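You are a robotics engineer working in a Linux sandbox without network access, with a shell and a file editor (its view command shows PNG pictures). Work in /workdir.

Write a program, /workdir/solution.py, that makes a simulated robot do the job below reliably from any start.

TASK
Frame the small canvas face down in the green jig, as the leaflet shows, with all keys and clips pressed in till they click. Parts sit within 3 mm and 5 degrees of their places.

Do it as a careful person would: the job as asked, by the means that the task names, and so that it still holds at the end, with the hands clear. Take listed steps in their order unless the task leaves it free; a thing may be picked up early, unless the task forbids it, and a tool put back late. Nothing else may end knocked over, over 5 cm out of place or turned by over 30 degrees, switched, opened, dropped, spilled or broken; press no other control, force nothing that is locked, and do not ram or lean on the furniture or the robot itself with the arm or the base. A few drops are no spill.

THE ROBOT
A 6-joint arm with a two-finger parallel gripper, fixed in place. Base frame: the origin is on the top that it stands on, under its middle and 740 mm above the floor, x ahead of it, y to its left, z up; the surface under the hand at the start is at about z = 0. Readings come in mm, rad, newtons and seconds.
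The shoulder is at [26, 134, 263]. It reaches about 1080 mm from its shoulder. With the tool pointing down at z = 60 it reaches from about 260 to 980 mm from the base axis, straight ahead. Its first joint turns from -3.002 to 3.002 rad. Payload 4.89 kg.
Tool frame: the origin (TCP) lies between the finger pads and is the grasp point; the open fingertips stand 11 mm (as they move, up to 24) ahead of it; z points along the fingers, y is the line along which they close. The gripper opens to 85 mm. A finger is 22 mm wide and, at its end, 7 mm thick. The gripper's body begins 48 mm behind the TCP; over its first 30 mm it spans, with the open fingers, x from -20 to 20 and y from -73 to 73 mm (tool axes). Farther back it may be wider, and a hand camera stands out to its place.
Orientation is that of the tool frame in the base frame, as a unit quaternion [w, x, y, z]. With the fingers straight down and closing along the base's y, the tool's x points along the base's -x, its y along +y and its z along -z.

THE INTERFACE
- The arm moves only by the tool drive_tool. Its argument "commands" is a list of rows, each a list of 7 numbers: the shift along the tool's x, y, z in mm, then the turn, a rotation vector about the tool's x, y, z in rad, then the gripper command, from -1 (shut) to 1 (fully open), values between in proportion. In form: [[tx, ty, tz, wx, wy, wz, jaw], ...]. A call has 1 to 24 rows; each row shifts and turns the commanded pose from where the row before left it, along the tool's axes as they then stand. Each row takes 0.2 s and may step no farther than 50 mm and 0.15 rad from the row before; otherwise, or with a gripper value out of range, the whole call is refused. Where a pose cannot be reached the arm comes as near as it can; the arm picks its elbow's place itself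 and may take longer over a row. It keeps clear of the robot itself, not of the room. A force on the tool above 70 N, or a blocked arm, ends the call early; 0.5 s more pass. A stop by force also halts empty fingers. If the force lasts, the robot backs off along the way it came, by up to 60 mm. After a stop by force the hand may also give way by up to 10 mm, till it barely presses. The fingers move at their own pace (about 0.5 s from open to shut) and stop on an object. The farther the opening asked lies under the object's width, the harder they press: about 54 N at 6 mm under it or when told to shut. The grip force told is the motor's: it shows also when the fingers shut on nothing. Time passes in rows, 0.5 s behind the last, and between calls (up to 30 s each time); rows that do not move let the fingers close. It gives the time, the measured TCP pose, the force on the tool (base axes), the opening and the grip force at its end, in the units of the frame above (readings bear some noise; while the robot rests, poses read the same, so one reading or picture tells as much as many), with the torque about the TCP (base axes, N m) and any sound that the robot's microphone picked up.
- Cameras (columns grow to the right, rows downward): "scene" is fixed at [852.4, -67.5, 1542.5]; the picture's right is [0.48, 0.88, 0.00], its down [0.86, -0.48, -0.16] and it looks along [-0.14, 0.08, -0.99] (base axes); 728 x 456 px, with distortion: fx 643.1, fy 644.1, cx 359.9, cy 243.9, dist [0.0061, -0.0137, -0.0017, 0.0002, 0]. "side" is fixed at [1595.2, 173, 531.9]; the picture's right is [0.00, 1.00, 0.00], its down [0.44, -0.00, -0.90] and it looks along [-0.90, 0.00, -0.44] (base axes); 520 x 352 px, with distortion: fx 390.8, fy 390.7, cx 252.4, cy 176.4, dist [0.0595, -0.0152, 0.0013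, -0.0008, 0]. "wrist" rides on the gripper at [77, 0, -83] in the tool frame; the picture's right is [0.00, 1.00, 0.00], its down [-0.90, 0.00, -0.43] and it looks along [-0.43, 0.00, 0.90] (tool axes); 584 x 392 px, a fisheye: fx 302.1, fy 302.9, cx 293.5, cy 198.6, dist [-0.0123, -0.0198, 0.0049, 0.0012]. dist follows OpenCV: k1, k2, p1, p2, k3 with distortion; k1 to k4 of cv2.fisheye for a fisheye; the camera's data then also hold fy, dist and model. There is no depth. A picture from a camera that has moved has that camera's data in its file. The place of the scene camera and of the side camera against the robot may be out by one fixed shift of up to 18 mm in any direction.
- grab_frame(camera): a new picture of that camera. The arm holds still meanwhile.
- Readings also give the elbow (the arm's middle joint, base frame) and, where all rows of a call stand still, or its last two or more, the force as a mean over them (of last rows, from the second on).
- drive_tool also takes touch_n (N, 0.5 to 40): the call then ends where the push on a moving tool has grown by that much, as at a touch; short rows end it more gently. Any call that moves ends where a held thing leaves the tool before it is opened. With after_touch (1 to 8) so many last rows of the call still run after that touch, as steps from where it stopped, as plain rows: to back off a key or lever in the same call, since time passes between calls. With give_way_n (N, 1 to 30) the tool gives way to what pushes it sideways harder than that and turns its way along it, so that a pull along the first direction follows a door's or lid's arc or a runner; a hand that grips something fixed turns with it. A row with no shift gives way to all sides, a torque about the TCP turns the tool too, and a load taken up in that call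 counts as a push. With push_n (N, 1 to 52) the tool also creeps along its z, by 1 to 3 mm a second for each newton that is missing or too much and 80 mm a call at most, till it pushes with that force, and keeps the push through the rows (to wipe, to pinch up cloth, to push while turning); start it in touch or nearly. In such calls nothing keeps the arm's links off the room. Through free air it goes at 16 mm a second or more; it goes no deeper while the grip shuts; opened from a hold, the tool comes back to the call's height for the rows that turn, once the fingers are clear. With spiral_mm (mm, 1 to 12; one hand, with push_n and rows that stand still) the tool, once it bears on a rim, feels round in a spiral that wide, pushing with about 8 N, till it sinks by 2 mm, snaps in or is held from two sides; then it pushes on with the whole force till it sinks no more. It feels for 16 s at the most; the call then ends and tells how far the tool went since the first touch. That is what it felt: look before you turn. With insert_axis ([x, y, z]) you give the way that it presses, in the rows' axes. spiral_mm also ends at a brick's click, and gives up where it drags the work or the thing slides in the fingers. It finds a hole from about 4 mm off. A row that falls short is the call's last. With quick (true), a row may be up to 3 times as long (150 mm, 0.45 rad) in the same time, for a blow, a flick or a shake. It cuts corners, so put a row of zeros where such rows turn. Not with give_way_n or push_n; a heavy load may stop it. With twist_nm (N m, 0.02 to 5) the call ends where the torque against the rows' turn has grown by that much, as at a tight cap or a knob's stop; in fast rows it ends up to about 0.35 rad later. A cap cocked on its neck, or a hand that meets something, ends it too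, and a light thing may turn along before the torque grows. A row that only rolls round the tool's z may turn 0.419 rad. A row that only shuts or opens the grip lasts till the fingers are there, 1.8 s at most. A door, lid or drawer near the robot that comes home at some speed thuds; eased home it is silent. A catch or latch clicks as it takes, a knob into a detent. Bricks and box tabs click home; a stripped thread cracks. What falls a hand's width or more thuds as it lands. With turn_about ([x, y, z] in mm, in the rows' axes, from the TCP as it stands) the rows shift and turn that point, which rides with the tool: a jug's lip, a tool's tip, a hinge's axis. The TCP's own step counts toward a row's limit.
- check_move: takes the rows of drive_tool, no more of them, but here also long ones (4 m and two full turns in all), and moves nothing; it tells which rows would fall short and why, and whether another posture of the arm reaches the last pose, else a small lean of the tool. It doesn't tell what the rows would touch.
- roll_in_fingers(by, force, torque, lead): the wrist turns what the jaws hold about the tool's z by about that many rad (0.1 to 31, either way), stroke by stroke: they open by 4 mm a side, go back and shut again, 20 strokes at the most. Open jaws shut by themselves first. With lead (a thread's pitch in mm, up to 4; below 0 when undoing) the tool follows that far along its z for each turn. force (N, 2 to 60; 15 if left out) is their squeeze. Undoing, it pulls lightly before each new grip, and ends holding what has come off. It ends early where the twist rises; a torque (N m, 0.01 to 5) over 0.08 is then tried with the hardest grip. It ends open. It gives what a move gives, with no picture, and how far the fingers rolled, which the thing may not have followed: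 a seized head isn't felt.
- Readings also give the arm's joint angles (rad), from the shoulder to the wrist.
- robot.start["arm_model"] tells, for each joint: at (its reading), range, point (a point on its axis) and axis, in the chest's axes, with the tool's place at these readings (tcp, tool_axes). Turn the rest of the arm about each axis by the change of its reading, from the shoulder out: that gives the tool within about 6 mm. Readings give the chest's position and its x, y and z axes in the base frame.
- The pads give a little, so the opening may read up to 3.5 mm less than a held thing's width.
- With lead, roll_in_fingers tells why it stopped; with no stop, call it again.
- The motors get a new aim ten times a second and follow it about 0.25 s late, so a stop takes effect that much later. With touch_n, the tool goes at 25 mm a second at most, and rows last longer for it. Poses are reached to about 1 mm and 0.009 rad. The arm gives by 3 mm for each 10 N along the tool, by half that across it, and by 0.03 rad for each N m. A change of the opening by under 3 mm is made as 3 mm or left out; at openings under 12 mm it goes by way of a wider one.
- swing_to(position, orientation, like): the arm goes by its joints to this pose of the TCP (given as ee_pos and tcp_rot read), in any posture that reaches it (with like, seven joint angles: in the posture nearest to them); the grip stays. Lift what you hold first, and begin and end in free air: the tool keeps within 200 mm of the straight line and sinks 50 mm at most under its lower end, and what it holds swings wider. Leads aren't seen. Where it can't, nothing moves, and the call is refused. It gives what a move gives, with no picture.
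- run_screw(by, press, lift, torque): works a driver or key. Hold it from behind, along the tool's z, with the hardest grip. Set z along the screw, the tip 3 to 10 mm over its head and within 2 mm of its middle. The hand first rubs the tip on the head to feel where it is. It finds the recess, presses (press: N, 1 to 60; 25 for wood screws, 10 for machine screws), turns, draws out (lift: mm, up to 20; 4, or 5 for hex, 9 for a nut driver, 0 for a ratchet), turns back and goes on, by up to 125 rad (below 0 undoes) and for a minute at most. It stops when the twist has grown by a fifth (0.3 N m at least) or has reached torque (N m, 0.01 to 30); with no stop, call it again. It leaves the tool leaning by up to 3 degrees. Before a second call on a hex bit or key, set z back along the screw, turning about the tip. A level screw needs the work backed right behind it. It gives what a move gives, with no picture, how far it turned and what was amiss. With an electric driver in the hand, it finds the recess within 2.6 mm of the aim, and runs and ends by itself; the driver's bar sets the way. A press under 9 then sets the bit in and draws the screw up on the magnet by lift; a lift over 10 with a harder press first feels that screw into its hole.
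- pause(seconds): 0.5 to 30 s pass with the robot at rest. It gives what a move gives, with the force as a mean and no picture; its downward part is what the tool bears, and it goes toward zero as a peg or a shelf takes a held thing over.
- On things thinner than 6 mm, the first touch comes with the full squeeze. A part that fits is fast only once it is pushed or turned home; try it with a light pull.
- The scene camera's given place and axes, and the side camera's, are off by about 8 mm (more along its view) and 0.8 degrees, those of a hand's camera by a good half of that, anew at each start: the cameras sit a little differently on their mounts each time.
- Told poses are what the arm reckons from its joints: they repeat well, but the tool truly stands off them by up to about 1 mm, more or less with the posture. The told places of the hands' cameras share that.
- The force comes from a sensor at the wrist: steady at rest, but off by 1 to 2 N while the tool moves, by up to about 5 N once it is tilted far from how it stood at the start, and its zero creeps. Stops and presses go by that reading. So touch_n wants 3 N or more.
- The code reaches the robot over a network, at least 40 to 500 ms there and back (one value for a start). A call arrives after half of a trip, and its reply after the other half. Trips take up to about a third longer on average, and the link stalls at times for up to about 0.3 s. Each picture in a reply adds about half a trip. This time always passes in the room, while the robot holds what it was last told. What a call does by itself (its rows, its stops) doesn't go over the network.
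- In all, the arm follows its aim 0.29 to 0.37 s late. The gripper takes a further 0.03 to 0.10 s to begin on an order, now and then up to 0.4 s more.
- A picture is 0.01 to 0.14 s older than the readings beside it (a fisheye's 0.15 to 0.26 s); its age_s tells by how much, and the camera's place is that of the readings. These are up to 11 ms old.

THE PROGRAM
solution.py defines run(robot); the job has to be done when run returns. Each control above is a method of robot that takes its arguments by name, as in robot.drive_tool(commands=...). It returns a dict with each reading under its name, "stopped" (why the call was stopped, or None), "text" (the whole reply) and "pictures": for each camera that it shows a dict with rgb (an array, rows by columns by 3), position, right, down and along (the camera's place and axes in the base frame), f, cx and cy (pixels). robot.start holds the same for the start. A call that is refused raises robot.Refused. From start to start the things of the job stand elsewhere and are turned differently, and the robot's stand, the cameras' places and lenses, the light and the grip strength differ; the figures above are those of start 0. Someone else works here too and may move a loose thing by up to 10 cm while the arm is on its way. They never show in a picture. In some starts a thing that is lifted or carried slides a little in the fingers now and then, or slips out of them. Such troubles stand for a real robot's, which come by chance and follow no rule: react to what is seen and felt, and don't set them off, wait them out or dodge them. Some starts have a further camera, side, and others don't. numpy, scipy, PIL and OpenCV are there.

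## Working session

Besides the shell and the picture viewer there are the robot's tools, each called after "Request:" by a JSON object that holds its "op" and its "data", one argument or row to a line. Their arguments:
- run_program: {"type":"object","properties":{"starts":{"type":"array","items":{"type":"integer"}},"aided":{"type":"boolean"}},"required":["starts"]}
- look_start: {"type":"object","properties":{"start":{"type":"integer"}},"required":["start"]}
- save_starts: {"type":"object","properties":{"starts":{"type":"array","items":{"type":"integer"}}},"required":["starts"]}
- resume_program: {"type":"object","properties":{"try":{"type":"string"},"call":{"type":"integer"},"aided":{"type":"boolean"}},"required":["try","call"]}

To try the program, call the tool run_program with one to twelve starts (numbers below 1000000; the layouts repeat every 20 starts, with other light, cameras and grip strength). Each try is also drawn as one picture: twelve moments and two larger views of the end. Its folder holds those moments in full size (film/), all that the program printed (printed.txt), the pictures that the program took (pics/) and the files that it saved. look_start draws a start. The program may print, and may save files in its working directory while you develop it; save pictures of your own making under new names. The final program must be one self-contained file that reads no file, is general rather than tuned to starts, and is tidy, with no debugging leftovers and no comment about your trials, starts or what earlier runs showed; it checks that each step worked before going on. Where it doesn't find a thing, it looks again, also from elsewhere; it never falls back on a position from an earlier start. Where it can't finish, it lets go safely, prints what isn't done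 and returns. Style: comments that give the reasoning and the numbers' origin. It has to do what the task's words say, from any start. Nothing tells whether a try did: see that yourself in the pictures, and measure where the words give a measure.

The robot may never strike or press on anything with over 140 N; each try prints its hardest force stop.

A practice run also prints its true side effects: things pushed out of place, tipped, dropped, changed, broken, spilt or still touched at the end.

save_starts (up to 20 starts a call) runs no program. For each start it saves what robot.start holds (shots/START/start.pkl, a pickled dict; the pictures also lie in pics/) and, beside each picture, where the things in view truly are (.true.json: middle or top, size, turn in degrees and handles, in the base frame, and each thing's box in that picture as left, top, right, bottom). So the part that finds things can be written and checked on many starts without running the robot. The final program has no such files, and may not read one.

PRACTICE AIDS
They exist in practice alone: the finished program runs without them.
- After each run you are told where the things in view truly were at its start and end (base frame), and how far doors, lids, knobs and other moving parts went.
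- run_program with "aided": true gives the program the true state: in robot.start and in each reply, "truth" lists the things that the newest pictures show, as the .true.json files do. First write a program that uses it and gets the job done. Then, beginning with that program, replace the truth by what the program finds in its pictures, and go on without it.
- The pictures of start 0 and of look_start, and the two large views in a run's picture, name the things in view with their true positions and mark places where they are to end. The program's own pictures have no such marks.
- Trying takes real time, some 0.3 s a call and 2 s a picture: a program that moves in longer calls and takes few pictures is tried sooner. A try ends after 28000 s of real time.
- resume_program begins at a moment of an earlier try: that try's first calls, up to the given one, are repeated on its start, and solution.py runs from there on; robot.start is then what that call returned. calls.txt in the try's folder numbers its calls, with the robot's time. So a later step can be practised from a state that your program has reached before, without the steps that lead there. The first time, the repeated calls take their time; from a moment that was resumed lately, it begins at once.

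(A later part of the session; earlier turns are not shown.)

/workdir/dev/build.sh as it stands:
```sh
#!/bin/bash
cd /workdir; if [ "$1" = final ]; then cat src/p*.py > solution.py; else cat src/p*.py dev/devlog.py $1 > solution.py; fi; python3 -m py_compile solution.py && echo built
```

```bash
cd /workdir && cat src/p9_job.py
```

```text
# ----------------------------------------------------------------------------------------
# The job, in the leaflet's order: long mouldings, short ones, keys, canvas, clips
# ----------------------------------------------------------------------------------------

TRIES = 20  # for each part
PRESSES = 6  # on a part that does not click
FORCES = (8, 14, 20, 27, 35, 43, 50)  # N; push fits take up to 45


class Seat:
    """Where a part belongs, in the axes of the jig or of the frame."""

    def __init__(self, kind, pose):
        self.kind, self.pose = kind, pose
        self.part, self.done, self.tries = None, False, 0
        self.fast = False  # the part has been heard to click home
        self.clicks = self.presses = 0  # clicks heard before it was put in; presses on it since

    def vacate(self):
        self.part.placed = False
        self.part.failures += 0.5
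        self.part, self.done, self.fast, self.presses = None, False, False, 0


def all_seats():
    x, y = (FRAME_LENGTH - MOULDING_WIDTH) / 2, (FRAME_WIDTH - MOULDING_WIDTH) / 2  # the middle lines
    sides = [turn(z=rad(angle)) @ shift(y=-off) for angle, off in ((180, y), (0, y), (90, x), (-90, x))]
    seats = [Seat(kind, raised(side, PLATE_TOP)) for kind, side in zip((LONG, LONG, SHORT, SHORT), sides)]
    seats += [Seat(KEYS, level((x * i, y * j, FRAME_TOP - KEY_HEIGHT / 2), -i * j * rad(45)))
              for i, j in ((1, 1), (-1, -1), (1, -1), (-1, 1))]
    seats += [Seat(PICTURE, shift(z=PLATE_TOP + LIP_HEIGHT))]
    return seats + [Seat(CLIPS, side @ level((0, HOLE_OFFSET, FRAME_TOP), rad(90))) for side in sides]


class Framer(Handler):
    def __init__(self, robot):
        super().__init__(robot)
        self.seats = all_seats()
        self.frame = None  # once laid, it has 0.8 mm of play each way in the jig

    def place_of(self, seat):
        return (self.jig if seat.kind in (LONG, SHORT) else self.frame) @ seat.pose

    # ---- getting a part into the hand

    def goals(self, seat):
        """Where a part may be let go. Keys and canvas fit either way round, and a clip can be
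        turned once it is in its hole. A key is held by its upper half, so it goes half in."""
        turns = {KEYS: (0, 180), PICTURE: (0, 180), CLIPS: sorted(range(-165, 181, 15), key=abs)}
        place = raised(self.place_of(seat), {KEYS: KEY_HEIGHT / 2 + 1, CLIPS: 1.0}.get(seat.kind, 0))
        return [place @ turn(z=rad(angle)) for angle in turns.get(seat.kind, [0])]

    def plan_fitting(self, part, seat, boxes):
        grasps = self.reachable(part, grasps_of(part, *FITTING_FACES[part.kind]), boxes)
        return self.plan(part, grasps, self.goals(seat), boxes)

    def seat_holds(self, pose, seat, boxes):
        """The holds that a part lying this way up offers and that have room at the seat."""
        grasps = grasps_of(Thing(seat.kind, pose, 1.0, None), *FITTING_FACES[seat.kind])
        return [g for g, gap in zip(grasps, self.hold_room(self.goals(seat), grasps, boxes).max(0)) if gap > LEAST_ROOM]

    def plan_two_goes(self, part, seat, boxes):
        """A plan to lay the part where it can then be taken as the seat needs it. Failing that,
        any open spot is a step forward."""
        def handy(spots):
            return self.handy_spots(spots, self.seat_holds(spots[0], seat, boxes), boxes)

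        plan = self.plan_aside(part, boxes, pick=handy)
        if plan or not self.seat_is_open(part, seat, boxes):
            return plan
        return self.plan_aside(part, boxes, pick=lambda spots: [s for s in spots if distance(s, part.pose) > 50])

    def seat_is_open(self, part, seat, boxes):
        return bool(self.seat_holds(righted(part.pose, HANDY_WAYS_UP[part.kind][0]), seat, boxes))

    def frame_in_reach(self, boxes):
        """Whether an upright hand has room over each corner and side of the frame."""
        return all(self.room([hand_pose(apply(self.jig, (x, y, 95)), yaw) for yaw in np.radians(range(0, 360, 45))],
                             46, boxes, 5).max() > 5 for x, y in lattice([-138, 0, 138], [-108, 108]))

    def make_way(self, part, seat):
        """Moves whatever keeps the hand from a part: a neighbour, else the leaflet."""
        def possible(boxes):
            return self.can_take(part, boxes, rough) and self.seat_is_open(part, seat, boxes)

        rough = part.failures >= 1  # such holds are apt to slip, so room for a proper one is sought first
        part.failures += 0.5
        around = [Box(pose, (-60, -60, -60), (60, 60, 60), 60) for pose in (part.pose, self.place_of(seat))]
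        near = sorted((thing for thing in self.in_the_way(around) if thing is not part and thing.failures < 2),
                      key=lambda thing: min(box.gap(thing.points()).min() for box in part.boxes()))
        for thing in near:
            if possible(self.boxes(part, thing)) and self.plan_aside(thing, self.boxes(thing), around):
                return self.set_aside(thing, around)
        if possible(self.boxes(part, leaflet=False)):
            return self.shift_leaflet(self.leaflet_places(), lambda b: self.frame_in_reach(b) and possible(b), part)
        if near and possible(self.boxes(part, *near, leaflet=False)):
            return self.set_aside(near[0], around)
        part.failures += 0.5
        raise Failed(f"a {part.kind.name} cannot be taken where it lies")

    def fetch(self, seat):
        """Takes a part with a hold that suits the seat, and returns the pose it is to get."""
        def promise(part):
            plan = self.plan_fitting(part, seat, self.boxes(part))
            ease = 0.03 * (1 + plan.worth) if plan else 0
            return min(part.best, 0.88) + 0.02 * part.sure - 0.06 * part.failures + ease

        for _ in range(6):
            self.search(seat.kind)
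            room = [Box(self.place_of(seat), low, high, 5) for low, high in seat.kind.boxes]
            strays = sorted(self.in_the_way(room), key=lambda thing: thing.kind is seat.kind)
            if strays and strays[0].kind is not seat.kind:
                self.set_aside(strays[0])
                continue
            part = strays[0] if strays else max(self.loose(seat.kind), key=promise)
            self.inspect(part)
            ready, boxes = part.kind is not KEYS or self.stands_on_foot(part), self.boxes(part)
            plan = ready and self.plan_fitting(part, seat, boxes)
            if plan:
                self.take(part, plan.grasp)
                return plan.goal
            plan = self.plan_two_goes(part, seat, boxes) if ready else self.plan_righting(part, boxes)
            if plan:
                self.take(part, plan.grasp)
                self.set_down(plan.goal)
            else:
                self.make_way(part, seat)
        raise Failed(f"no {seat.kind.name} could be taken as it is needed")

    # ---- putting parts in; each is true if the part is down in its place

    def height_over(self, goal):
        return self.held_pose[2, 3] - goal[2, 3]

    def lay_moulding(self, goal):
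        """The blocks leave 0.8 mm each way, less than the arm is true to. So one end dips in
        well clear of its block and is led into its corner; then the other end clears its own.
        The commands overshoot by 1 to 2 mm, which the arm's give takes up."""
        span = (FRAME_LENGTH if self.held.kind is LONG else FRAME_WIDTH) - MOULDING_WIDTH

        def at(along, first, second):
            """For each end: how far it is inward of its place, and how far above it."""
            yaw, tilt = np.subtract(first, second) / span
            return goal @ shift(along, *np.add(first, second) / 2) @ turn(y=-tilt, z=yaw)

        # Outside its place the moulding passes the mitres, down to just over the 10 mm high blocks.
        self.bring(goal @ shift(0, -5, 32))
        self.poise(goal @ shift(0, -5, 29))
        if self.guide(goal @ shift(0, -5, 15), 3, touch_n=4) and self.height_over(goal) > 18:
            return False
        self.guide(at(-5, (2.5, 15), (-7, 15)), 1.5)
        self.guide(at(-5, (2.5, 2), (-7, 15)), 2)
        self.guide(at(1.8, (-0.5, 2), (-7, 15)), 1)
        self.guide(at(1.8, (-1.5, 2), (3, 15)), 1)  # in from over the block, against the mitre
        self.guide(at(1.5, (-1.5, 0), (3, 6)), 2)
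        self.guide(at(1.0, (-1.5, 0), (-3, 6)), 1)  # out against the block, or lip would land on lip
        self.guide(at(0.5, (-1.5, 0), (-2, -1)), 2)
        if self.height_over(goal) > LIP_HEIGHT / 2:  # an end lies on its neighbour's lip or on a block
            return False
        self.guide(goal @ shift(y=-0.3), 2)
        return True

    def sink(self, goal, start, end, enough, force):
        """Lowers the held part from `start` to `end` mm over its goal. If it bears on a rim
        while more than `enough` too high, it feels round for the opening."""
        self.poise(raised(goal, start))
        unloaded = self.arm.force[2]  # the sensor is off by up to 5 N with the hand tilted far
        if self.guide(raised(goal, end), 1.2, touch_n=4) and self.height_over(goal) > enough:
            self.guide(raised(goal, end), 0.6, touch_n=force + 1)  # on the chamfer it only needs more push
        if self.height_over(goal) > enough:
            self.arm.push(max(force + unloaded, 2.0), spiral=4)
        if self.height_over(goal) > enough:
            self.feel_hold()
            return False
        return True

    def set_key(self, goal):
        """With the key 25 mm over the slot the camera sees both, so that its own error drops out."""
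        self.bring(raised(goal, KEY_HEIGHT / 2 + 24))
        slot, share, _ = fit_outline(SLOT, raised(goal, -1), [self.snap()], (1, 1, 0, 0, 0, 0.01), (2.5, 2, 1.5))
        return self.sink(raised(slot, 1) if share > 0.5 else goal, KEY_HEIGHT / 2 + 6, 0.5, 4, 10)

    def lay_canvas(self, goal):
        self.bring(raised(goal, CANVAS_HEIGHT + 10))
        return self.sink(goal, CANVAS_HEIGHT + 4, -1, 4, 8)

    def stand_clip(self, goal):
        """The pin has 0.4 mm of play. Between the fingers the camera sees both hole and knob."""
        self.bring(raised(goal, PIN_LENGTH + 14))
        view, across = self.snap(), self.arm.pose[:3, 1]
        hole, share, _ = fit_outline(HOLE, raised(goal, -1), [view], (1.5, 1.5, 0, 0, 0, 0), (2.5, 2, 1.5))
        off = knob_offset(view, apply(self.held_pose, KNOB_TOP * UP), across) * across
        return self.sink(shift(*-off) @ raised(hole, 1) if share > 0.7 else goal, PIN_LENGTH + 3, 1.5, 4, 7)

    # ---- finishing and checking

    def check_frame(self, seat=None):
        """Looks whether each moulding that was laid lies in its place, and where the frame is."""
        self.set_jaws(85)
        view = self.look(apply(self.jig, (0, 0, FRAME_TOP)), 310)
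        keyed = any(seat.part for seat in self.seats if seat.kind is KEYS)
        amiss = []
        for seat in [seat for seat in self.seats[:4] if seat.part and not keyed]:
            place = self.place_of(seat)
            pose, share, _ = fit_outline(seat.kind.look, place, [view], (2, 2, 0, 0, 0, 0.01), (4, 3, 2, 1.5))
            seat.part.pose = pose
            if share < 0.45 or distance(pose, place) > 2.5 or norm(turn_between(pose, place)) > rad(1):
                amiss.append(seat.kind.name)
                seat.vacate()
        self.update(view)
        if amiss:
            raise Failed(f"a {amiss[0]} does not lie in its place")
        if all(seat.part for seat in self.seats[:4]):
            self.frame, _, _ = fit_outline(FRAME, self.jig, [view], (0.8, 0.8, 0, 0, 0, 0.004), (3, 2, 1.5))

    def press(self, seat, top):
        """Presses on the top of a part with the shut fingertips, harder step by step, till a click
        is heard. Returns how far above that top they ended. A repeat comes from another side."""
        arm = self.arm
        self.set_jaws(0)
        # With its elbow bent by over 2.55 rad the arm chatters on a hard stop. Leaning the hand
        # by 12 degrees opens the elbow; it then presses with the outer edge of one fingertip.
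        tools = np.array([hand_pose(top, yaw) @ turn(x=lean) @ shift(y=-7 * np.sign(lean), z=-finger_reach(0))
                          for yaw, lean in lattice(np.radians(range(0, 360, 15)), np.radians([0, -12, 12]))])
        costs = 20 * np.maximum(posture(tools)[0][:, 2] - 2.54, 0) + 50 * (1 + tools[:, 2, 2])
        costs += [0.3 * abs(norm(turn_between(arm.aim, tool)) - 0.5 * seat.presses) for tool in tools]
        tool = tools[np.where(self.room(raised(tools, 3), 0, self.boxes()) > 0, costs, 99).argmin()]
        self.travel(raised(tool, 18))
        arm.settle(raised(tool, 18), 0.5)
        before = arm.clicks
        arm.nudge(-18 * UP, 2.5, touch_n=4)
        for force in FORCES:
            # What stands high is cocked or beside its place, and only gets a light push.
            if arm.clicks > before or force > 15 and arm.pose[2, 3] > tool[2, 3] + 4:
                break
            arm.push(force)
        height = arm.pose[2, 3] - tool[2, 3]
        arm.lift_off(20)
        seat.fast |= arm.clicks > seat.clicks  # a clip may have clicked as it was stood in
        seat.presses += 1
        return height

    def key_in_slot(self, seat):
        """The look is aslant, so that a key that stands on top of the frame does not pass."""
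        self.set_jaws(85)
        place = self.place_of(seat)
        view = self.look(apply(place, KEY_HEIGHT / 2 * UP), 160, slant=0.3)
        return fit_outline(KEY_FACE, place, [view], (1, 1, 0, 0, 0, 0.02), (2.5, 2, 1.5))[1] > 0.5

    def accept_fallen_key(self, seat):
        """A key that has dropped right into a slot cannot be taken again, but it can be pressed."""
        key = Thing(KEYS, self.place_of(seat), 1.0, None)
        self.things = [t for t in self.things if t.kind is not KEYS or norm((t.point - key.point)[:2]) > 12] + [key]
        seat.part, key.placed, seat.clicks = key, True, self.arm.clicks

    def press_key(self, seat):
        top = apply(self.place_of(seat), KEY_HEIGHT / 2 * UP)
        height = self.press(seat, top)
        if height > 4 or not (seat.fast and height < 2 or self.key_in_slot(seat)):
            seat.vacate()
            self.tumbled = True
            self.search_near(top)
            raise Failed("a key is not in its slot")

    def check_canvas(self, seat):
        self.set_jaws(85)
        place = self.place_of(seat)
        view = self.look(place[:3, 3], 300)
        pose, share, _ = fit_outline(CANVAS, place, [view], (2, 2, 3, 0.03, 0.03, 0.01), (4, 3, 2, 1.5))
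        off = pose[:3, 3] - place[:3, 3]
        if share < 0.6 or norm(off[:2]) > 3 or off[2] > 3 or norm(turn_between(pose, place)) > rad(1.5):
            seat.vacate()
            self.update(view)
            raise Failed("the canvas does not lie in the frame")

    def turn_clip(self, part, place):
        """Takes the standing clip by its knob, the fingertips above its tab, and turns it."""
        arm = self.arm
        grasps = [Grasp(hand_pose((3 + finger_reach(KNOB_WIDTH)) * UP, yaw), 26, KNOB_WIDTH, 1.0)
                  for yaw in np.radians(range(0, 360, 30))]
        plan = self.plan(part, self.reachable(part, grasps, self.boxes(part)), [place], self.boxes(part))
        if not plan:
            raise Failed("there is no room to turn a clip")
        self.set_jaws(plan.grasp.opening)
        self.travel(raised(part.pose @ plan.grasp.tool, self.hover_height(part, plan.grasp)))
        self.close_on(part, plan.grasp)
        try:
            arm.follow(glide(arm.aim, place @ inv(part.pose) @ arm.aim, finger_points(KNOB_WIDTH), 5, 0.12))
        finally:
            self.let_go()

    def press_clip(self, seat):
        """The tab is turned over the canvas first, for a clip that has clicked is fast."""
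        place = self.place_of(seat)
        for _ in range(4):
            for slant in (0.0, 0.3):  # from straight above, the tab may mirror the lamp
                view = self.look(place[:3, 3], 150, slant=slant)
                pose = find_tab(view, place[:3, 3])
                if pose is not None:
                    break
            else:
                seat.vacate()
                self.update(view, [CLIPS])
                raise Failed("a clip does not stand in its hole")
            seat.part.pose = pose
            if norm(turn_between(pose, place)) < rad(4.5 if seat.fast else 2.5):
                break
            self.turn_clip(seat.part, moved(place, pose[:3, 3]))
        else:
            raise Failed("a clip's tab does not point inward")
        self.press(seat, np.r_[pose[:2, 3], FRAME_TOP + KNOB_TOP])

    def fill(self, seat):
        put_in, finish = {LONG: (self.lay_moulding, self.check_frame), SHORT: (self.lay_moulding, self.check_frame),
                          KEYS: (self.set_key, self.press_key), PICTURE: (self.lay_canvas, self.check_canvas),
                          CLIPS: (self.stand_clip, self.press_clip)}[seat.kind]
        if not seat.part and seat.kind is KEYS and self.tumbled and self.key_in_slot(seat):
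            self.accept_fallen_key(seat)
        if not seat.part:
            if seat.kind is PICTURE:
                self.check_frame()  # the keys have drawn the frame together
            goal = self.fetch(seat)
            seat.clicks = self.arm.clicks
            for _ in range(2):
                if put_in(goal):
                    break
                self.arm.nudge(15 * UP, 5)
            else:
                raise Failed(f"a {seat.kind.name} did not go into its place")
            seat.part, self.held.placed = self.held, True
            self.let_go()
            seat.part.pose = moved(goal, self.place_of(seat)[:3, 3])
        finish(seat)
        # Under the fingertips a part is as low without the click as with it, so only the sound tells.
        if seat.kind.small and not seat.fast and seat.presses < PRESSES:
            raise Failed(f"a {seat.kind.name} did not click")
        seat.done = True

    # ---- the whole job

    def set_up(self):
        self.calibrate(self.get_bearings())
        self.leaflet_home = self.leaflet
        self.survey(RIGHT_SIDE)

    def free_shoulder(self):
        """The leaflet may stand so near the robot that the arm cannot swing to the mouldings."""
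        hands = np.array([hand_pose(apply(self.jig, (x, y, 100)), 0) for x, y in ((-500, -80), (-400, 120))])
        needed = np.nanmin(posture(hands)[0][:, 0])
        if self.swing_range(self.boxes())[0] > needed:
            self.shift_leaflet(self.leaflet_places(),
                               lambda boxes: self.swing_range(boxes)[0] < needed and self.frame_in_reach(boxes))

    def put_leaflet_back(self):
        def astray():
            """Either limit alone shifts its middle by less than a third of the 5 cm allowed."""
            home = self.leaflet_home
            return distance(self.leaflet, home) > 15 or norm(turn_between(self.leaflet, home)) > rad(7)

        if astray():
            self.shift_leaflet(self.leaflet_home[None], lambda boxes: True)
        if astray():
            raise Failed("the leaflet did not follow the hand")

    def persist(self, step, tries):
        """Repeats a step till it works, with the hand made free between the tries."""
        trouble = None
        for _ in range(tries):
            try:
                if trouble:
                    self.recover(trouble)
                return step()
            except TROUBLES as failure:
                trouble = str(failure)
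                print("trying again:", trouble)
        raise Failed(trouble)

    def next_part(self):
        seat = next(seat for seat in self.seats if not seat.done)
        seat.tries += 1
        if seat.tries <= TRIES:
            self.fill(seat)

    def assemble(self):
        self.persist(self.set_up, 3)
        self.persist(self.free_shoulder, TRIES)
        self.survey(LEFT_SIDE)
        while not all(seat.done for seat in self.seats):
            pops = self.arm.pops
            self.persist(self.next_part, TRIES)
            if self.arm.pops > pops:  # a push fit has come undone, so all are pressed again
                for seat in self.seats:
                    seat.done &= not seat.fast
            if any(seat.tries > TRIES for seat in self.seats):
                raise Failed("a part keeps coming out of its place")

    def withdraw(self):
        """Leaves the hand empty, open and well above the work."""
        arm = self.arm
        if self.held:
            try:
                self.recover("")
            except TROUBLES:
                if self.held:  # straight down onto whatever is there, so that it does not fall
                    arm.nudge(-self.held_pose[2, 3] * UP, 3, touch_n=4)
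                    self.let_go()
        self.back_off()
        if self.leaflet_home is not None:
            try:
                self.persist(self.put_leaflet_back, 8)
            except Failed:
                print("not done: the leaflet is not back in its place")
            self.set_jaws(85)
            self.look(self.jig[:3, 3], 360)


def run(robot):
    framer = Framer(robot)
    try:
        framer.assemble()
    except TROUBLES as trouble:
        print("giving up:", trouble)
    try:
        framer.withdraw()
    except TROUBLES as trouble:
        print("the hand stays where it is:", trouble)
    missing = [seat.kind.name for seat in framer.seats if not seat.done or seat.kind.small and not seat.fast]
    print("not done: " + ", ".join(missing) if missing else "the canvas is framed")
```

```bash
cd /workdir && cat src/p8_handling.py
```

```text
# ----------------------------------------------------------------------------------------
# Handling: taking, carrying and setting down parts, and making room for that
# ----------------------------------------------------------------------------------------

Plan = namedtuple("Plan", "part grasp goal worth")
LEAST_ROOM = 0.3  # the holds and the links' balls bring their own margins
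# Places to look from, in the jig's axes; from 340 mm up each shows about 450 mm square.
RIGHT_SIDE = [(60, 190), (330, 330), (470, 130), (330, -60)]
LEFT_SIDE = [(-280, 20), (-460, -10), (-250, 260)]


class Handler(Workplace):
    def __init__(self, robot):
        super().__init__(robot)
        self.leaflet_home = None
        self.searched = 0  # looks spent on the part that is wanted now
        self.source = None  # how the held part lay before it was taken
        self.held_width = None  # what the jaws read on it, where it lies square in them
        self.release = 85.0  # the opening that frees it
        self.trim = np.eye(4)  # what the commands must differ by to put it where it is meant
        self.tumbled = False  # keys are laid out foot down, but one has fallen or lain otherwise

    # ---- planning

    def hold_room(self, poses, grasps, boxes):
        """The room for the arm with each hold (columns) on a part at each pose (rows), and above it."""
        tools = np.asarray(poses)[:, None] @ np.array([grasp.tool for grasp in grasps]).reshape(-1, 4, 4)
        openings, gap = np.array([grasp.opening for grasp in grasps]), np.zeros(tools.shape[:2])
        for opening in set(openings):
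            these = tools[:, openings == opening].reshape(-1, 4, 4)
            gaps = np.minimum(self.room(these, opening, boxes), self.room(raised(these, 45), opening, boxes, 4))
            gap[:, openings == opening] = gaps.reshape(len(tools), -1)
        return gap

    def reachable(self, part, grasps, boxes):
        """The holds with room for the arm where the part lies, best first; room adds to their worth."""
        grasps = [grasp for grasp in grasps if not part.just_tried(part.pose @ grasp.tool)]
        gaps = self.hold_room([part.pose], grasps, boxes)[0]
        grasps = [g._replace(worth=g.worth + 0.06 * min(gap, 5)) for g, gap in zip(grasps, gaps) if gap > LEAST_ROOM]
        return sorted(grasps, key=lambda grasp: -grasp.worth)

    def can_take(self, part, boxes, rough=True):
        return any(self.reachable(part, grasps_of(part, faces, []), boxes)
                   for faces in [ANY_FACES[part.kind]] + [rough_faces(part)] * rough)

    def plan(self, part, grasps, goals, boxes):
        """The best of the reachable holds that also has room at one of the goals, which are
        listed in order of liking. Little rolling of the wrist is liked too, and a wrist that is
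        not nearly straight, where it moves unsteadily. None if there is no such hold."""
        for first in range(0, len(grasps) if len(goals) else 0, 12):
            some = grasps[first:first + 12]
            room = self.hold_room(goals, some, boxes)
            if room.max() > LEAST_ROOM:
                tools = np.array([part.pose, *goals])[:, None] @ np.array([grasp.tool for grasp in some])
                side, roll = posture(tools.reshape(-1, 4, 4))[0].T[4:].reshape(2, *tools.shape[:2])
                worth = 0.02 * (np.minimum(room, 8) - 8 - np.abs(roll[1:] - roll[0])) + [grasp.worth for grasp in some]
                worth -= np.maximum(0.55 - np.sin(side[1:]), 0)
                worth = np.where(room > LEAST_ROOM, worth - np.linspace(0, 0.2, len(goals))[:, None], -np.inf)
                row, column = np.unravel_index(worth.argmax(), worth.shape)
                return Plan(part, some[column], goals[row], worth.max())
        return None

    def free_spots(self, part, attitude, near, boxes):
        """Poses on the bare bench, nearest first, where the part can be taken from any side."""
        points = apply(self.jig, at_height(lattice(np.arange(-540, 541, 20), np.arange(-160, 421, 20)), 0))
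        reach = norm((points - SHOULDER)[:, :2], axis=1)
        clear = np.min([box.gap(points + 8 * UP) for box in boxes], 0)
        spots, poses = [], []
        for point in sorted(points[(reach > 370) & (reach < 840) & (clear > 42)], key=lambda point: norm(point - near)):
            bearing = math.atan2(*(point - SHOULDER)[1::-1])
            hands = [hand_pose(point + 30 * UP, bearing + yaw) for yaw in (-1.6, 0, 1.6)]
            if any(norm(point - spot) < 55 for spot in spots) or self.room(hands, 32, boxes).min() < 0:
                continue
            turned = [turn(z=rad(yaw)) @ attitude for yaw in (0, 30, -30, 60, -60, 90, -90, 135, -135, 180)]
            if part.kind.small:
                here = [part.kind.look.resting(pose, point) for pose in turned]
            else:
                here = [pose for pose in (level(point, yaw_of(pose)) for pose in turned)
                        if on_bench(self.jig, part.points(pose), 20).all()
                        and all(box.gap(part.points(pose)).min() > 20 for box in boxes)]
            spots += [point] * bool(here)
            poses += here
            if len(spots) >= 10:
                break
        return poses

    def handy_spots(self, spots, holds, boxes):
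        """The spots where one of the holds has room, even if the part comes to lie a little askew."""
        turned = [[moved(turn(z=angle) @ spot, spot[:3, 3]) for spot in spots] for angle in (-0.12, 0.12)]
        room = np.min([self.hold_room(poses, holds, boxes).max(1, initial=0) for poses in turned], 0)
        return [spot for spot, gap in zip(spots, room) if gap > LEAST_ROOM]

    def plan_aside(self, part, boxes, avoid=(), pick=list):
        """A plan to lay a part on one of the free spots that `pick` leaves. A key is stood
        upright on the way and a clip laid on its side, where a hold allows that."""
        ways = handy_ways_up(part) + [(part.pose[2, :3], ANY_FACES[part.kind] + rough_faces(part))] * part.kind.small
        for new_up, faces in ways:
            planes = [ground_plane(part.kind, new_up, 0.9)] if part.kind.small else []
            grasps = self.reachable(part, grasps_of(part, faces, planes), boxes)
            spots = self.free_spots(part, righted(part.pose, new_up), part.point, boxes + list(avoid)) if grasps else []
            plan = spots and self.plan(part, grasps, pick(spots), boxes)
            if plan:
                return plan
        return None

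    def plan_righting(self, key, boxes):
        """A plan that brings a fallen key nearer to standing on its foot. If the hand cannot lean
        far enough for that where the key lies, the key first goes to where it can."""
        def pick(spots):
            if spots[0][2, :3] @ key.pose[2, :3] < 0.95:
                return spots
            holds = []
            for new_up, faces in handy_ways_up(key):
                grasps = grasps_of(key, faces, [ground_plane(KEYS, new_up, 0.9)])
                room = self.hold_room([moved(turn(z=yaw) @ righted(key.pose, new_up), spot[:3, 3] + 3 * UP)
                                       for spot in spots[::20] for yaw in np.radians(range(0, 360, 45))], grasps, boxes)
                holds += [grasp for grasp, gap in zip(grasps, room.max(0)) if gap > LEAST_ROOM]
            elsewhere = [spot for spot in spots if distance(spot, key.pose) > 50]
            return elsewhere and (self.handy_spots(elsewhere, holds, boxes) or elsewhere)

        return self.plan_aside(key, boxes, pick=pick)

    # ---- finding a part again

    def inspect(self, part):
        """A fresh look from close by, for someone may have moved the part or its neighbours."""
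        if not part.kind.small:
            self.set_jaws(85)
        view = self.look(part.point, 175 if part.kind.small else 320)
        self.update(view, [KEYS, CLIPS] if part.kind.small else COUNT, part)
        self.screen(view, part.kind)
        by_edges = part.kind is CLIPS and (part.failures < 2 or part.view is not view)
        pose = self.hanging_clip(view, part.point) if by_edges else None
        part.hanging = pose is not None
        if part.hanging:
            part.seen(pose, 0.9)
            return
        if part.view is not view:
            if part.best > 0.85 or not part.kind.small:
                self.forget(part)
                self.search_near(part.point)
            part.doubts, part.failures = part.doubts + 2, part.failures + 2
            raise Failed(f"a {part.kind.name} was not where it had been")
        if part.kind.small and (part.match < 0.9 or part.failures >= 1):
            self.size_up(part)
        if part.kind is CLIPS and part.pose[2, 2] < -0.9:
            part.pose = pin_end(view, part.pose)

    def size_up(self, part):
        """A second look, from the side: it shows how a small part leans or hangs on something,
        and that a splash of paint is flat. After each failure another side is taken."""
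        for count in round(part.failures) + np.arange(3):
            side = apply(turn(z=2.4 * count), self.leaflet[:3, 1])
            views = [part.view, self.screen(self.look(part.point, 150, slant=0.6, toward=0.4 * side), part.kind)]
            one, other = (view.pose[:3, 3] - part.point for view in views)
            if one @ other < math.cos(rad(20)) * norm(one) * norm(other):  # else they tell no depth
                break
        resting = fit_solid(part.kind.look, part.pose, views, (2, 2, 0, 0, 0, 0.1))
        leaning = fit_freely(part.kind.look, part.pose, views)
        pose, match = resting if resting[1] > leaning[1] - 0.045 else leaning
        # A part in the shade matches badly; once nothing better turns up, the jaws may try it.
        if max(match, leaning[1]) < max(0.78 - 0.04 * part.doubts, 0.62):
            part.doubts, part.failures = part.doubts + 1, part.failures + 1
            raise Failed(f"what seemed to be a {part.kind.name} does not look like one")
        # Nothing lies deeper than the bench; such an error is one along the line of sight.
        sight = apply(pose, part.kind.middle) - part.view.pose[:3, 3]
        part.pose = shift(*sight * max(0, -apply(pose, part.kind.look.corners)[:, 2].min()) / sight[2]) @ pose

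    def stands_on_foot(self, key):
        """Whether a key is sure to stand foot down. Its pose is turned over if the foot is seen
        at the other end. The ledge is hardly a pixel wide, so the camera goes close."""
        self.tumbled |= key.pose[2, 2] < 0.98
        if not self.tumbled:
            return True
        x, y, z = key.pose[:3, :3].T
        across, votes = y if abs(z[2]) > 0.7 else z, 0
        self.set_jaws(85)
        for side in (across, -across, 0.4 * x + across, 0.4 * x - across) if abs(x[2]) < 0.7 else ():
            try:
                votes += foot_votes(self.look(key.point, 85, slant=0.7, toward=side), key.pose)
            except Failed:
                self.back_off()
            if abs(votes) >= 2:
                break
        if votes < 0:
            key.pose = key.pose @ turn(y=math.pi)
        return abs(votes) >= 2 and key.pose[2, 2] > 0.98

    def forget(self, part):
        if part in self.things:
            self.things.remove(part)

    def search_near(self, point):
        self.set_jaws(85)
        self.update(self.look(point * [1, 1, 0], 340))

    def search(self, kind):
        """Looks over the bench till a part of this kind turns up: from above, then under the
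        leaflet's edges, then from nearer and aslant."""
        sides = LEFT_SIDE + RIGHT_SIDE if kind in (LONG, SHORT) else RIGHT_SIDE + LEFT_SIDE
        looks = [(spot, {}) for spot in sides + [(0, 0)]]
        for edge, inward in (((220, 110, 0), -X), ((-220, 110, 0), X), ((0, -10, 0), Y), ((0, 210, 0), -Y)):
            looks.append((apply(inv(self.jig) @ self.leaflet, edge)[:2],
                          dict(span=240, slant=0.4, toward=self.leaflet[:3, :3] @ inward)))
        looks += [(spot, dict(span=260, slant=0.3)) for spot in lattice([0, 220, -220, 440, -440], [0, 190, -140, 360])]
        for _ in looks:
            # The longer the search has lasted, the less is asked of what is worth a closer look.
            least = np.interp(self.searched, [0, 8, 12, len(looks)], [0.75, 0.62, 0.6, 0.5])
            most = 1 + self.searched // 8
            likely = [part for part in self.loose(kind) if part.best > 0.85 and part.doubts < 5]
            missing = COUNT[kind] - len(likely) - sum(thing.placed and thing.kind is kind for thing in self.things)
            if likely and missing <= 0 or any(part.best > least and part.failures < most for part in self.loose(kind)):
                return
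            spot, how = looks[self.searched % len(looks)]
            self.searched += 1
            self.survey([spot], **how)
        if not self.loose(kind):
            raise Failed(f"no {kind.name} is to be found")

    # ---- taking and setting down

    def take(self, part, grasp):
        """Looks once more from just above the part, then closes the jaws on it."""
        part.tried.append((part.pose @ grasp.tool, part.failures))
        self.set_jaws(grasp.opening)
        hover = self.hover_height(part, grasp)
        self.travel(raised(part.pose @ grasp.tool, hover))
        if part.hanging:  # seen aslant, the knob hides the edges that it was found by
            return self.close_on(part, grasp)
        view = self.screen(self.snap(), part.kind)
        look = part.kind.close_look
        if part.kind.small:
            pose, match = fit_solid(look, part.pose, [view], (1.5, 1.5, 0, 0, 0, 0.1), 3)
            pose, _ = fit_solid(look, pose, [part.view, view], (1.5, 1.5, 0, 0, 0, 0.1))
        else:
            pose, match, _ = fit_outline(look, part.pose, [view], (1.5, 1.5, 0, 0, 0, 0.01), (3, 2, 1.5))
        if match < 0.4 or distance(pose, part.pose) > 5:
            part.failures += 0.3
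            raise Failed(f"a {part.kind.name} was not where it had been")
        part.pose = pose
        self.close_on(part, grasp)

    def hover_height(self, part, grasp):
        """How far over its hold the hand has the fingertips 12 mm above the part."""
        return part.points()[:, 2].max() + 12 - apply(part.pose @ grasp.tool, finger_points(grasp.opening))[:, 2].min()

    def close_on(self, part, grasp):
        arm, tool, hover = self.arm, part.pose @ grasp.tool, self.hover_height(part, grasp)
        arm.settle(raised(tool, hover), 0.5)
        above = arm.aim
        try:
            if arm.nudge((2.5 - hover) * UP, 3.0, touch_n=4) and arm.pose[2, 3] > tool[2, 3] + 3.5:
                raise Failed(f"the fingers met something beside a {part.kind.name}")
            arm.settle(tool, 0.4, 2.0)
            arm.grip(0)
            # The pads give, so the opening may read up to 3.5 mm short.
            if not max(grasp.width - 3.5, 0.4) < arm.width < (grasp.width + 1.5 if grasp.width else grasp.opening - 2):
                raise Failed(f"the jaws did not close on a {part.kind.name} as they should")
        except Failed:
            part.failures += 1
            arm.grip(grasp.opening)
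            arm.move(above, 10)
            raise
        # Closing has centred the part and squared it to the pads; the rest is as measured.
        off = inv(tool) @ arm.pose
        self.grasp = grasp.tool @ shift(off[0, 3], 0, off[2, 3]) @ turn(y=turn_between(np.eye(4), off)[1])
        self.held, self.source, self.release, self.searched = part, part.pose, grasp.opening, 0
        self.held_width = arm.width if grasp.width else None
        part.seen(part.pose, 0.95)
        part.tried.clear()

    @property
    def held_pose(self):
        return self.arm.pose @ inv(self.grasp)

    def feel_hold(self):
        if self.arm.width < 0.8 or self.held_width and abs(self.arm.width - self.held_width) > 1.5:
            self.held_width = None
            raise Failed(f"a {self.held.kind.name} has slipped in the fingers")

    def bring(self, pose):
        """Carries the held part to about a pose in free air. A large part may have slid or turned
        in the plane of the pads, so it is looked at. Of a small one the camera sees too little
        to tell; there the feel of putting it in has to do."""
        self.travel(pose @ self.grasp)
        self.feel_hold()
        kind, reckoned = self.held.kind, self.held_pose
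        if kind.small:
            return
        closing = np.abs(self.grasp[:3, 1])
        leeway = np.r_[np.interp(closing, [0, 1], [4, 1]), np.interp(closing, [0, 1], [0.004, 0.06])]
        view, found, least = self.snap(), reckoned, 0.6
        for look in dict.fromkeys([kind.close_look, kind.look]):
            pose, share, _ = fit_outline(look, reckoned, [view], leeway, (8, 5, 3, 2, 1.5))
            # The jaws centre the part, so a fit that has it off to one side has found a wrong edge.
            if share > least and abs(closing @ apply(inv(reckoned), pose[:3, 3])) < 2:
                found, least = pose, share + 0.05  # the coarser outline has to fit clearly better
        # A moulding's place is told by its width in the picture, which is only good to 2 mm.
        if kind is not PICTURE and distance(found, reckoned) < 2.5:
            found = moved(found, reckoned[:3, 3])
        self.grasp = inv(found) @ self.arm.pose

    def poise(self, pose):
        """Puts the held part exactly at a pose nearby."""
        self.arm.settle(pose @ self.grasp)
        self.trim = self.arm.aim @ inv(pose @ self.grasp)

    def guide(self, pose, step, **guard):
        """Moves the poised part on, `step` mm a row."""
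        return self.arm.move(self.trim @ pose @ self.grasp, step, step / 100, **guard)

    def let_go(self):
        part, arm = self.held, self.arm
        part.pose = self.held_pose
        arm.grip(self.release)
        self.held = None
        arm.nudge(22 * UP, 8)

    def set_down(self, goal):
        self.bring(raised(goal, 14))
        self.poise(raised(goal, 14))
        self.guide(raised(goal, -1), 2.5, touch_n=4)
        self.let_go()

    def set_aside(self, part, avoid=()):
        self.inspect(part)
        plan = self.plan_aside(part, self.boxes(part), avoid)
        if not plan:
            part.failures += 1
            raise Failed(f"a {part.kind.name} is in the way and out of reach")
        self.take(part, plan.grasp)
        self.set_down(plan.goal)

    def in_the_way(self, boxes):
        return [thing for thing in self.things if thing.credit > 0.76 and not thing.placed and thing.kind is not RACK
                and min(box.gap(thing.points()).min() for box in boxes) < 0]

    def recover(self, trouble):
        """After a failed step: the hand free, empty and in the air, and a lost part looked for."""
        arm, part = self.arm, self.held
        if not part:
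            return self.back_off()
        part.pose = self.held_pose
        self.tumbled |= part.kind is KEYS
        arm.lift_off(15)
        if arm.width < 0.8 or "left the tool" in trouble:
            self.held = None
            self.forget(part)
            self.search_near(part.point)
        else:
            part.failures += 0.5
            self.put_back()

    def put_back(self):
        """Lays the held part on a free spot, the same side up as before, or where it was."""
        part = self.held
        goals = self.free_spots(part, righted(part.pose, self.source[2, :3]), part.point, self.boxes()) + [self.source]
        room = self.room(np.array(goals) @ self.grasp, self.release, self.boxes(), -1)
        for goal in [goal for goal, gap in zip(goals, room) if gap > 0][:3] + [self.source]:
            try:
                return self.set_down(goal)
            except Failed:
                if self.arm.stopped:
                    raise
        raise Failed(f"there is no way to set the {part.kind.name} down")

    # ---- the leaflet

    def locate_leaflet(self):
        """Looks at the leaflet from in front."""
        self.set_jaws(85)
        for x, span in ((60, 330), (150, 300), (0, 380)):
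            try:
                view = self.look(apply(self.leaflet @ BOARD, (x, 130, 0)), span, slant=0.7, toward=self.leaflet[:3, 1])
            except Failed:
                self.back_off()
                continue
            pose, share = find_leaflet([view], self.jig, self.leaflet)
            if share > 0.7:
                self.leaflet = pose
                return

    def leaflet_places(self):
        """Other places for the leaflet: square behind the jig, or turned as it is now."""
        now = inv(self.jig) @ self.leaflet
        places = [level((x, y, 0), yaw) for x, y, yaw in
                  lattice(np.arange(-80, 201, 15), np.arange(170, 276, 15), np.radians([-6, 0, 6]))]
        places += [shift(x, y) @ now for x, y in lattice(np.arange(-90, 151, 15), np.arange(-60, 61, 15))]
        return self.jig @ np.array(places)

    def leaflet_ways(self, places):
        """Ways to the places, straight or round one corner: [(cost, stops)], shortest first."""
        now, ways = inv(self.jig) @ self.leaflet, []
        for place in inv(self.jig) @ places:
            cost = distance(now, place) + 150 * norm(turn_between(now, place))
            ways.append((cost, [place]))
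            for corner in ((now[0, 3], place[1, 3], 0), (place[0, 3], now[1, 3], 0)):
                if min(norm(corner - now[:3, 3]), norm(corner - place[:3, 3])) > 20:
                    ways.append((cost + 30, [moved(place, corner), place]))
        return [(cost, [self.jig @ stop for stop in stops]) for cost, stops in sorted(ways, key=lambda way: way[0])]

    def leaflet_path(self, stops, step):
        return [pose for a, b in zip([self.leaflet] + stops, stops) for pose in line(a, b, step, step / 500)]

    def swept(self, stops):
        return [Box(pose, (-BOARD_WIDTH / 2, 0, 0), (BOARD_WIDTH / 2, FOOT_DEPTH, 30))
                for pose in [self.leaflet] + self.leaflet_path(stops, 20)]

    def run_into(self, swept):
        """The loose parts that the leaflet would come too near to; it may move off from one."""
        gaps = [(thing, [box.gap(thing.points()).min() for box in swept])
                for thing in self.things
                if thing.credit > 0.76 and not thing.placed and norm(thing.point - swept[0].pose[:3, 3]) < 600]
        return [thing for thing, gap in gaps if min(gap) < min(6, gap[0] - 1)]

    def leaflet_grasp(self, stops):
        """A hold on the board's top edge that the arm can keep all the way, or None."""
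        path = [self.leaflet] + self.leaflet_path(stops, 40)
        others = self.boxes(leaflet=False)
        edge = BOARD @ shift(0, BOARD_LENGTH - 24 + finger_reach(3), -1.5) @ turn(x=math.pi / 2)  # 24 mm of overlap
        tools = np.array([edge @ shift(x) @ turn(z=flip) for x in (80, 30, 130, -20, 180) for flip in (0, math.pi)])
        room = np.min([self.room(pose @ tools @ shift(z=-back), 40, others + leaflet_boxes(pose, 0))
                       for pose in path for back in (0, 50)], 0)
        return tools[(np.minimum(room, 10) - 0.3 * np.arange(len(tools))).argmax()] if room.max() > 1 else None

    def shift_leaflet(self, places, helps, part=None):
        """Slides the leaflet to the nearest of the places that `helps`, judged by the boxes of
        all things with the leaflet there. The `part` that it is done for is not among these."""
        self.locate_leaflet()
        fixed = self.fixtures() + [box for thing in self.things if thing.kind is RACK for box in thing.boxes()]
        body = np.vstack([box.points(30) for box in leaflet_boxes(np.eye(4), 0)])

        def clearance(poses):
            points = np.vstack([apply(pose, body) for pose in poses])
            return np.array([box.gap(points).min() for box in fixed])

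        least = np.minimum(np.minimum(clearance([self.leaflet]), clearance([self.leaflet_home])) - 1, 4)
        verdicts, best = {}, None
        for cost, stops in self.leaflet_ways(places):
            if best and cost > best[0]:
                break
            if not verdicts.get(stops[-1].tobytes(), True) or any(clearance(self.leaflet_path(stops, 30)) < least):
                continue
            moving = self.run_into(self.swept(stops))
            cost += sum(70 if thing.kind.small else 200 for thing in moving)
            if best and cost > best[0]:
                continue
            place = stops[-1].tobytes()
            if place not in verdicts:
                verdicts[place] = helps(self.boxes(part, *moving, leaflet=False) + leaflet_boxes(stops[-1], 8))
            if verdicts[place] and self.leaflet_grasp(stops) is not None:
                best = cost, stops
        if not best:
            raise Failed("there is no better place for the leaflet")
        self.slide_leaflet(best[1])

    def slide_leaflet(self, stops):
        """The leaflet stays on the bench all the way, so it cannot be dropped."""
        arm = self.arm
        swept, after = self.swept(stops), leaflet_boxes(stops[-1], 8)
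        # Parts that it would run into or hem in go first; one that cannot be taken is pushed along.
        near = self.in_the_way([Box(stops[-1], (-300, -80, 0), (300, 260, 50))])
        hemmed = [thing for thing in near if thing.kind.small
                  and not self.can_take(thing, self.boxes(thing, leaflet=False) + after, rough=False)]
        for thing in dict.fromkeys(self.run_into(swept) + hemmed):
            movable = thing.failures < 2 and thing.kind is not RACK
            if movable and self.plan_aside(thing, self.boxes(thing), swept + after):
                self.set_aside(thing, swept + after)
        tool = self.leaflet_grasp(stops)
        if tool is None:
            raise Failed("the leaflet is out of reach")
        self.set_jaws(40)
        self.travel(self.leaflet @ tool @ shift(z=-50))
        try:
            if arm.move(self.leaflet @ tool, 4, touch_n=4):
                raise Failed("the fingers met the leaflet")
            arm.grip(0)
            if not 1 < arm.width < 6:
                raise Failed("the jaws did not close on the leaflet")
            tool = inv(self.leaflet) @ arm.aim
            try:
                if arm.follow(np.array(self.leaflet_path(stops, 5)) @ tool, touch_n=12):
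                    raise Failed("the leaflet met something")
            finally:
                foot = arm.pose @ inv(tool)
                self.leaflet = level(foot[:3, 3] * [1, 1, 0], yaw_of(foot))
        finally:
            arm.grip(40)
            arm.move(arm.aim @ shift(z=-50), 10)
        self.locate_leaflet()
```

```bash
cd /workdir && sed -n 596,612p runs/074_start16/calls.txt | cut -c1-260; cat src/p7_grasps.py
```

```text
596 956.9 s drive_tool
597 957.2 s check_move
598 961.9 s drive_tool
599 963.0 s drive_tool
600 963.3 s grab_frame
601 964.8 s drive_tool
602 965.9 s drive_tool
603 967.0 s drive_tool
604 968.0 s drive_tool
605 969.1 s drive_tool
606 972.0 s drive_tool
607 975.9 s drive_tool
608 977.2 s drive_tool
609 977.7 s check_move
610 981.0 s drive_tool
611 982.1 s drive_tool
612 984.1 s drive_tool
# ----------------------------------------------------------------------------------------
# Ways to take hold of the parts
# ----------------------------------------------------------------------------------------

# A pair of faces for the jaws, in the part's axes: the line along which they close, groups
# of points that the pads should cover, the part's width there (0 if it is not known), the
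# opening to come in with, planes (normal, offset) that the fingers must stay beyond, and
# how good a hold it is.
Faces = namedtuple("Faces", "axis contacts width opening planes worth")
Grasp = namedtuple("Grasp", "tool opening width worth")  # the tool's pose is in the part's axes
LEANS = np.radians([0, -15, 15, -30, 30, -45, 45, -58, 58])


def spread(middle, half, count=5):
    return middle + np.linspace(-half, half, count)


def bar_faces(axis, middle, width, openings, floors, top, worth):
    """Both sides of a bar round a point; the fingertips stay above a floor."""
    heights = np.linspace(floors[0] + 1, top - 1, 5)
    contacts = middle + lattice(spread(0, 9), heights) @ [np.cross(axis, Z), Z]
    return [Faces(axis, [contacts], width, opening, [(Z, floor)], worth - 0.02 * (openings[0] - opening))
            for opening in openings for floor in floors]


# Mouldings are taken above the lip and near the middle, so that they hang level. Where they
# lie close together only the 7 mm thin ends of the fingers go between them.
MOULDING_FACES = [faces for x in (0, -25, 25, -55, 55) for faces in
                  bar_faces(Y, x * X, MOULDING_WIDTH, (46, 40), (10, 17.5), MOULDING_HEIGHT, 1 - abs(x) / 130)]
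# The canvas lies face down, so the fingertips stay 6 mm above its cloth.
CROSSBAR_FACES = [faces for y in (0, -28, 28) for faces in
                  bar_faces(X, y * Y, CROSSBAR_WIDTH, (36,), (6,), CANVAS_HEIGHT, 1 - abs(y) / 100)]
STRETCHER_SPOTS = [(X, -106, 0), (X, 106, 0), (Y, -34, -76), (Y, -34, 76), (Y, 34, -76), (Y, 34, 76)]
STRETCHER_FACES = [faces for axis, x, y in STRETCHER_SPOTS for faces in
                   bar_faces(axis, x * X + y * Y, STRETCHER_WIDTH, (42,), (5.5,), CANVAS_HEIGHT, 0.8)]
KEY_FACES = [Faces(X, [lattice([0], spread(0, 6), spread(0, 7, 8))], 20, 32, [], 1.6),
             Faces(Y, [lattice([x], [0], spread(0, 7, 8)) for x in (-9, 9)], 14.4, 27, [], 1.3),
             Faces(Z, [lattice(spread(0, 8), spread(0, 4), [0])], KEY_HEIGHT, 28, [], 1.0)]
ABOVE_TAB = (Z, TAB_THICKNESS + 1.2)
KNOB_FACES = [Faces(X, [lattice([0], spread(0, 3), spread(7.2, 4.2))], KNOB_WIDTH, 26, [ABOVE_TAB], 1.3),
              Faces(Y, [lattice(spread(0, 3), [0], spread(7.2, 4.2))], KNOB_WIDTH, 26, [], 1.2)]
TAB_FACES = [Faces(Z, [lattice(spread(19, 7), spread(0, 5), [0.8])], TAB_THICKNESS, 16, [(X, 9.0)], 1.0)]

# Any hold will do to set a part aside. To put it in, the fingers must also clear the frame.
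ANY_FACES = {LONG: MOULDING_FACES, SHORT: MOULDING_FACES, PICTURE: CROSSBAR_FACES + STRETCHER_FACES,
             KEYS: KEY_FACES, CLIPS: KNOB_FACES + TAB_FACES}
FITTING_FACES = {LONG: (MOULDING_FACES, []), SHORT: (MOULDING_FACES, []), PICTURE: (CROSSBAR_FACES, []),
                 KEYS: (KEY_FACES[:2], [(Z, 0.5)]), CLIPS: (KNOB_FACES, [ABOVE_TAB])}
HANDY_WAYS_UP = {LONG: [Z], SHORT: [Z], PICTURE: [Z], KEYS: [Z], CLIPS: [Y, -Y]}


def handy_ways_up(part):
    """The directions that a part had best be laid with upward, each with the faces to hold it by.
    A hold gives a quarter turn at most, and often less."""
    up = part.pose[2, :3]
    ways = sorted((way for way in HANDY_WAYS_UP[part.kind] if way @ up > -0.5), key=lambda way: -way @ up)
    if part.kind is KEYS:  # from its head or an end it goes by way of its side; from 48 degrees on it topples
        ways += [Y, -Y] if up[2] < 0.5 and abs(up[1]) < 0.7 else []
        ways += [apply(turn(*rad(65) * np.cross(up, way)), up) for way in ways if abs(way @ up) < 0.1]
    ways = [(way, ANY_FACES[part.kind]) for way in ways]
    if part.kind is CLIPS and up[2] < -0.9:  # it stands on its knob; from 51 degrees on it topples
        ways += [(apply(turn(y=rad(-angle)), -Z), KNOB_FACES) for angle in (85, 62)]
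    return ways


def rough_faces(part):
    """The jaws across a small part from any side. It turns as they shut, so such a hold only
    serves to take it out of a corner."""
    if not part.kind.small:
        return []
    core = lattice(*[spread(0, 5, 3)] * 3) + (6.8 * Z if part.kind is CLIPS else 0)
    faces = []
    for yaw in np.radians(range(0, 180, 15)):
        axis = apply(turn(z=yaw), X) @ part.pose[:3, :3]
        low, high = np.percentile(part.kind.look.corners @ axis, [0, 100])
        contacts = core + np.outer((low + high) / 2 - core @ axis, axis)
        faces.append(Faces(axis, [contacts], 0, 4 * math.ceil((high - low + 7) / 4), [], 0.5))
    return faces


def ground_plane(kind, up, clearance):
    """The plane just above what a small part rests on, when `up` (its axes) is upward."""
    return up, (kind.look.corners @ up).min() + clearance


def pinches(faces, up, planes):
    """For each lean about the closing line: the fingers set so that the pads cover the most,
    and set a little to either side of that, in case something is in the way."""
    if abs(up @ faces.axis) > 0.62:
        return
    down = faces.axis * (up @ faces.axis) - up
    contacts = np.array(faces.contacts)
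    middle = contacts.mean((0, 1))
    tips = lattice(np.arange(-14, 14.1, 1.0), np.arange(-8, 14, 0.25))
    fingers = finger_points(faces.opening) - finger_reach(faces.opening) * Z
    for lean in LEANS:
        z = apply(turn(*lean * faces.axis), down / norm(down))
        axes = np.array([np.cross(faces.axis, z), faces.axis, z])
        points = middle + tips @ axes[::2]
        free = np.ones(len(tips), bool)
        for normal, offset in faces.planes + planes:
            free &= points @ normal + (fingers @ axes @ normal).min() >= offset
        across, ahead = np.moveaxis((contacts - middle) @ axes[::2].T - tips[free, None, None], -1, 0)
        cover = (np.minimum(11 - np.abs(across), -ahead) / 2).clip(0, 1).mean(-1).min(-1)
        hold = cover - 0.005 * np.abs(tips[free, 0]) + 0.003 * tips[free, 1]
        if hold.max(initial=0) < 0.2:
            continue
        aside = tips[free, 0] - tips[free, 0][hold.argmax()]
        for band in [aside == 0] + [aside > 4, aside < -4] * (faces.width <= 20):
            k = np.where(band, hold, 0).argmax()
            for side in (1, -1) if band[k] and hold[k] >= 0.2 else ():
                tool = shift(*points[free][k] - finger_reach(faces.width) * z)
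                tool[:3, :3] = axes.T * [side, side, 1]
                yield Grasp(tool, faces.opening, faces.width, faces.worth * hold[k] - 0.2 * abs(lean))


def grasps_of(part, faces, planes):
    up = part.pose[2, :3]
    # A small part that leans on something is also tried with the fingertips above that.
    clearances = [0.9, 6.0] if np.abs(up).max() < 0.98 else [0.9]
    grounds = [[ground_plane(part.kind, up, c)] for c in clearances] if part.kind.small else [[]]
    return [grasp for pair in faces for ground in grounds for grasp in pinches(pair, up, planes + ground)]
```

```bash
cd /workdir && dev/build.sh final && awk 'length>120' solution.py | wc -l && wc solution.py && cp solution.py /tmp/final_075.py
```

```text
built
0
  2562  17290 135914 solution.py
```

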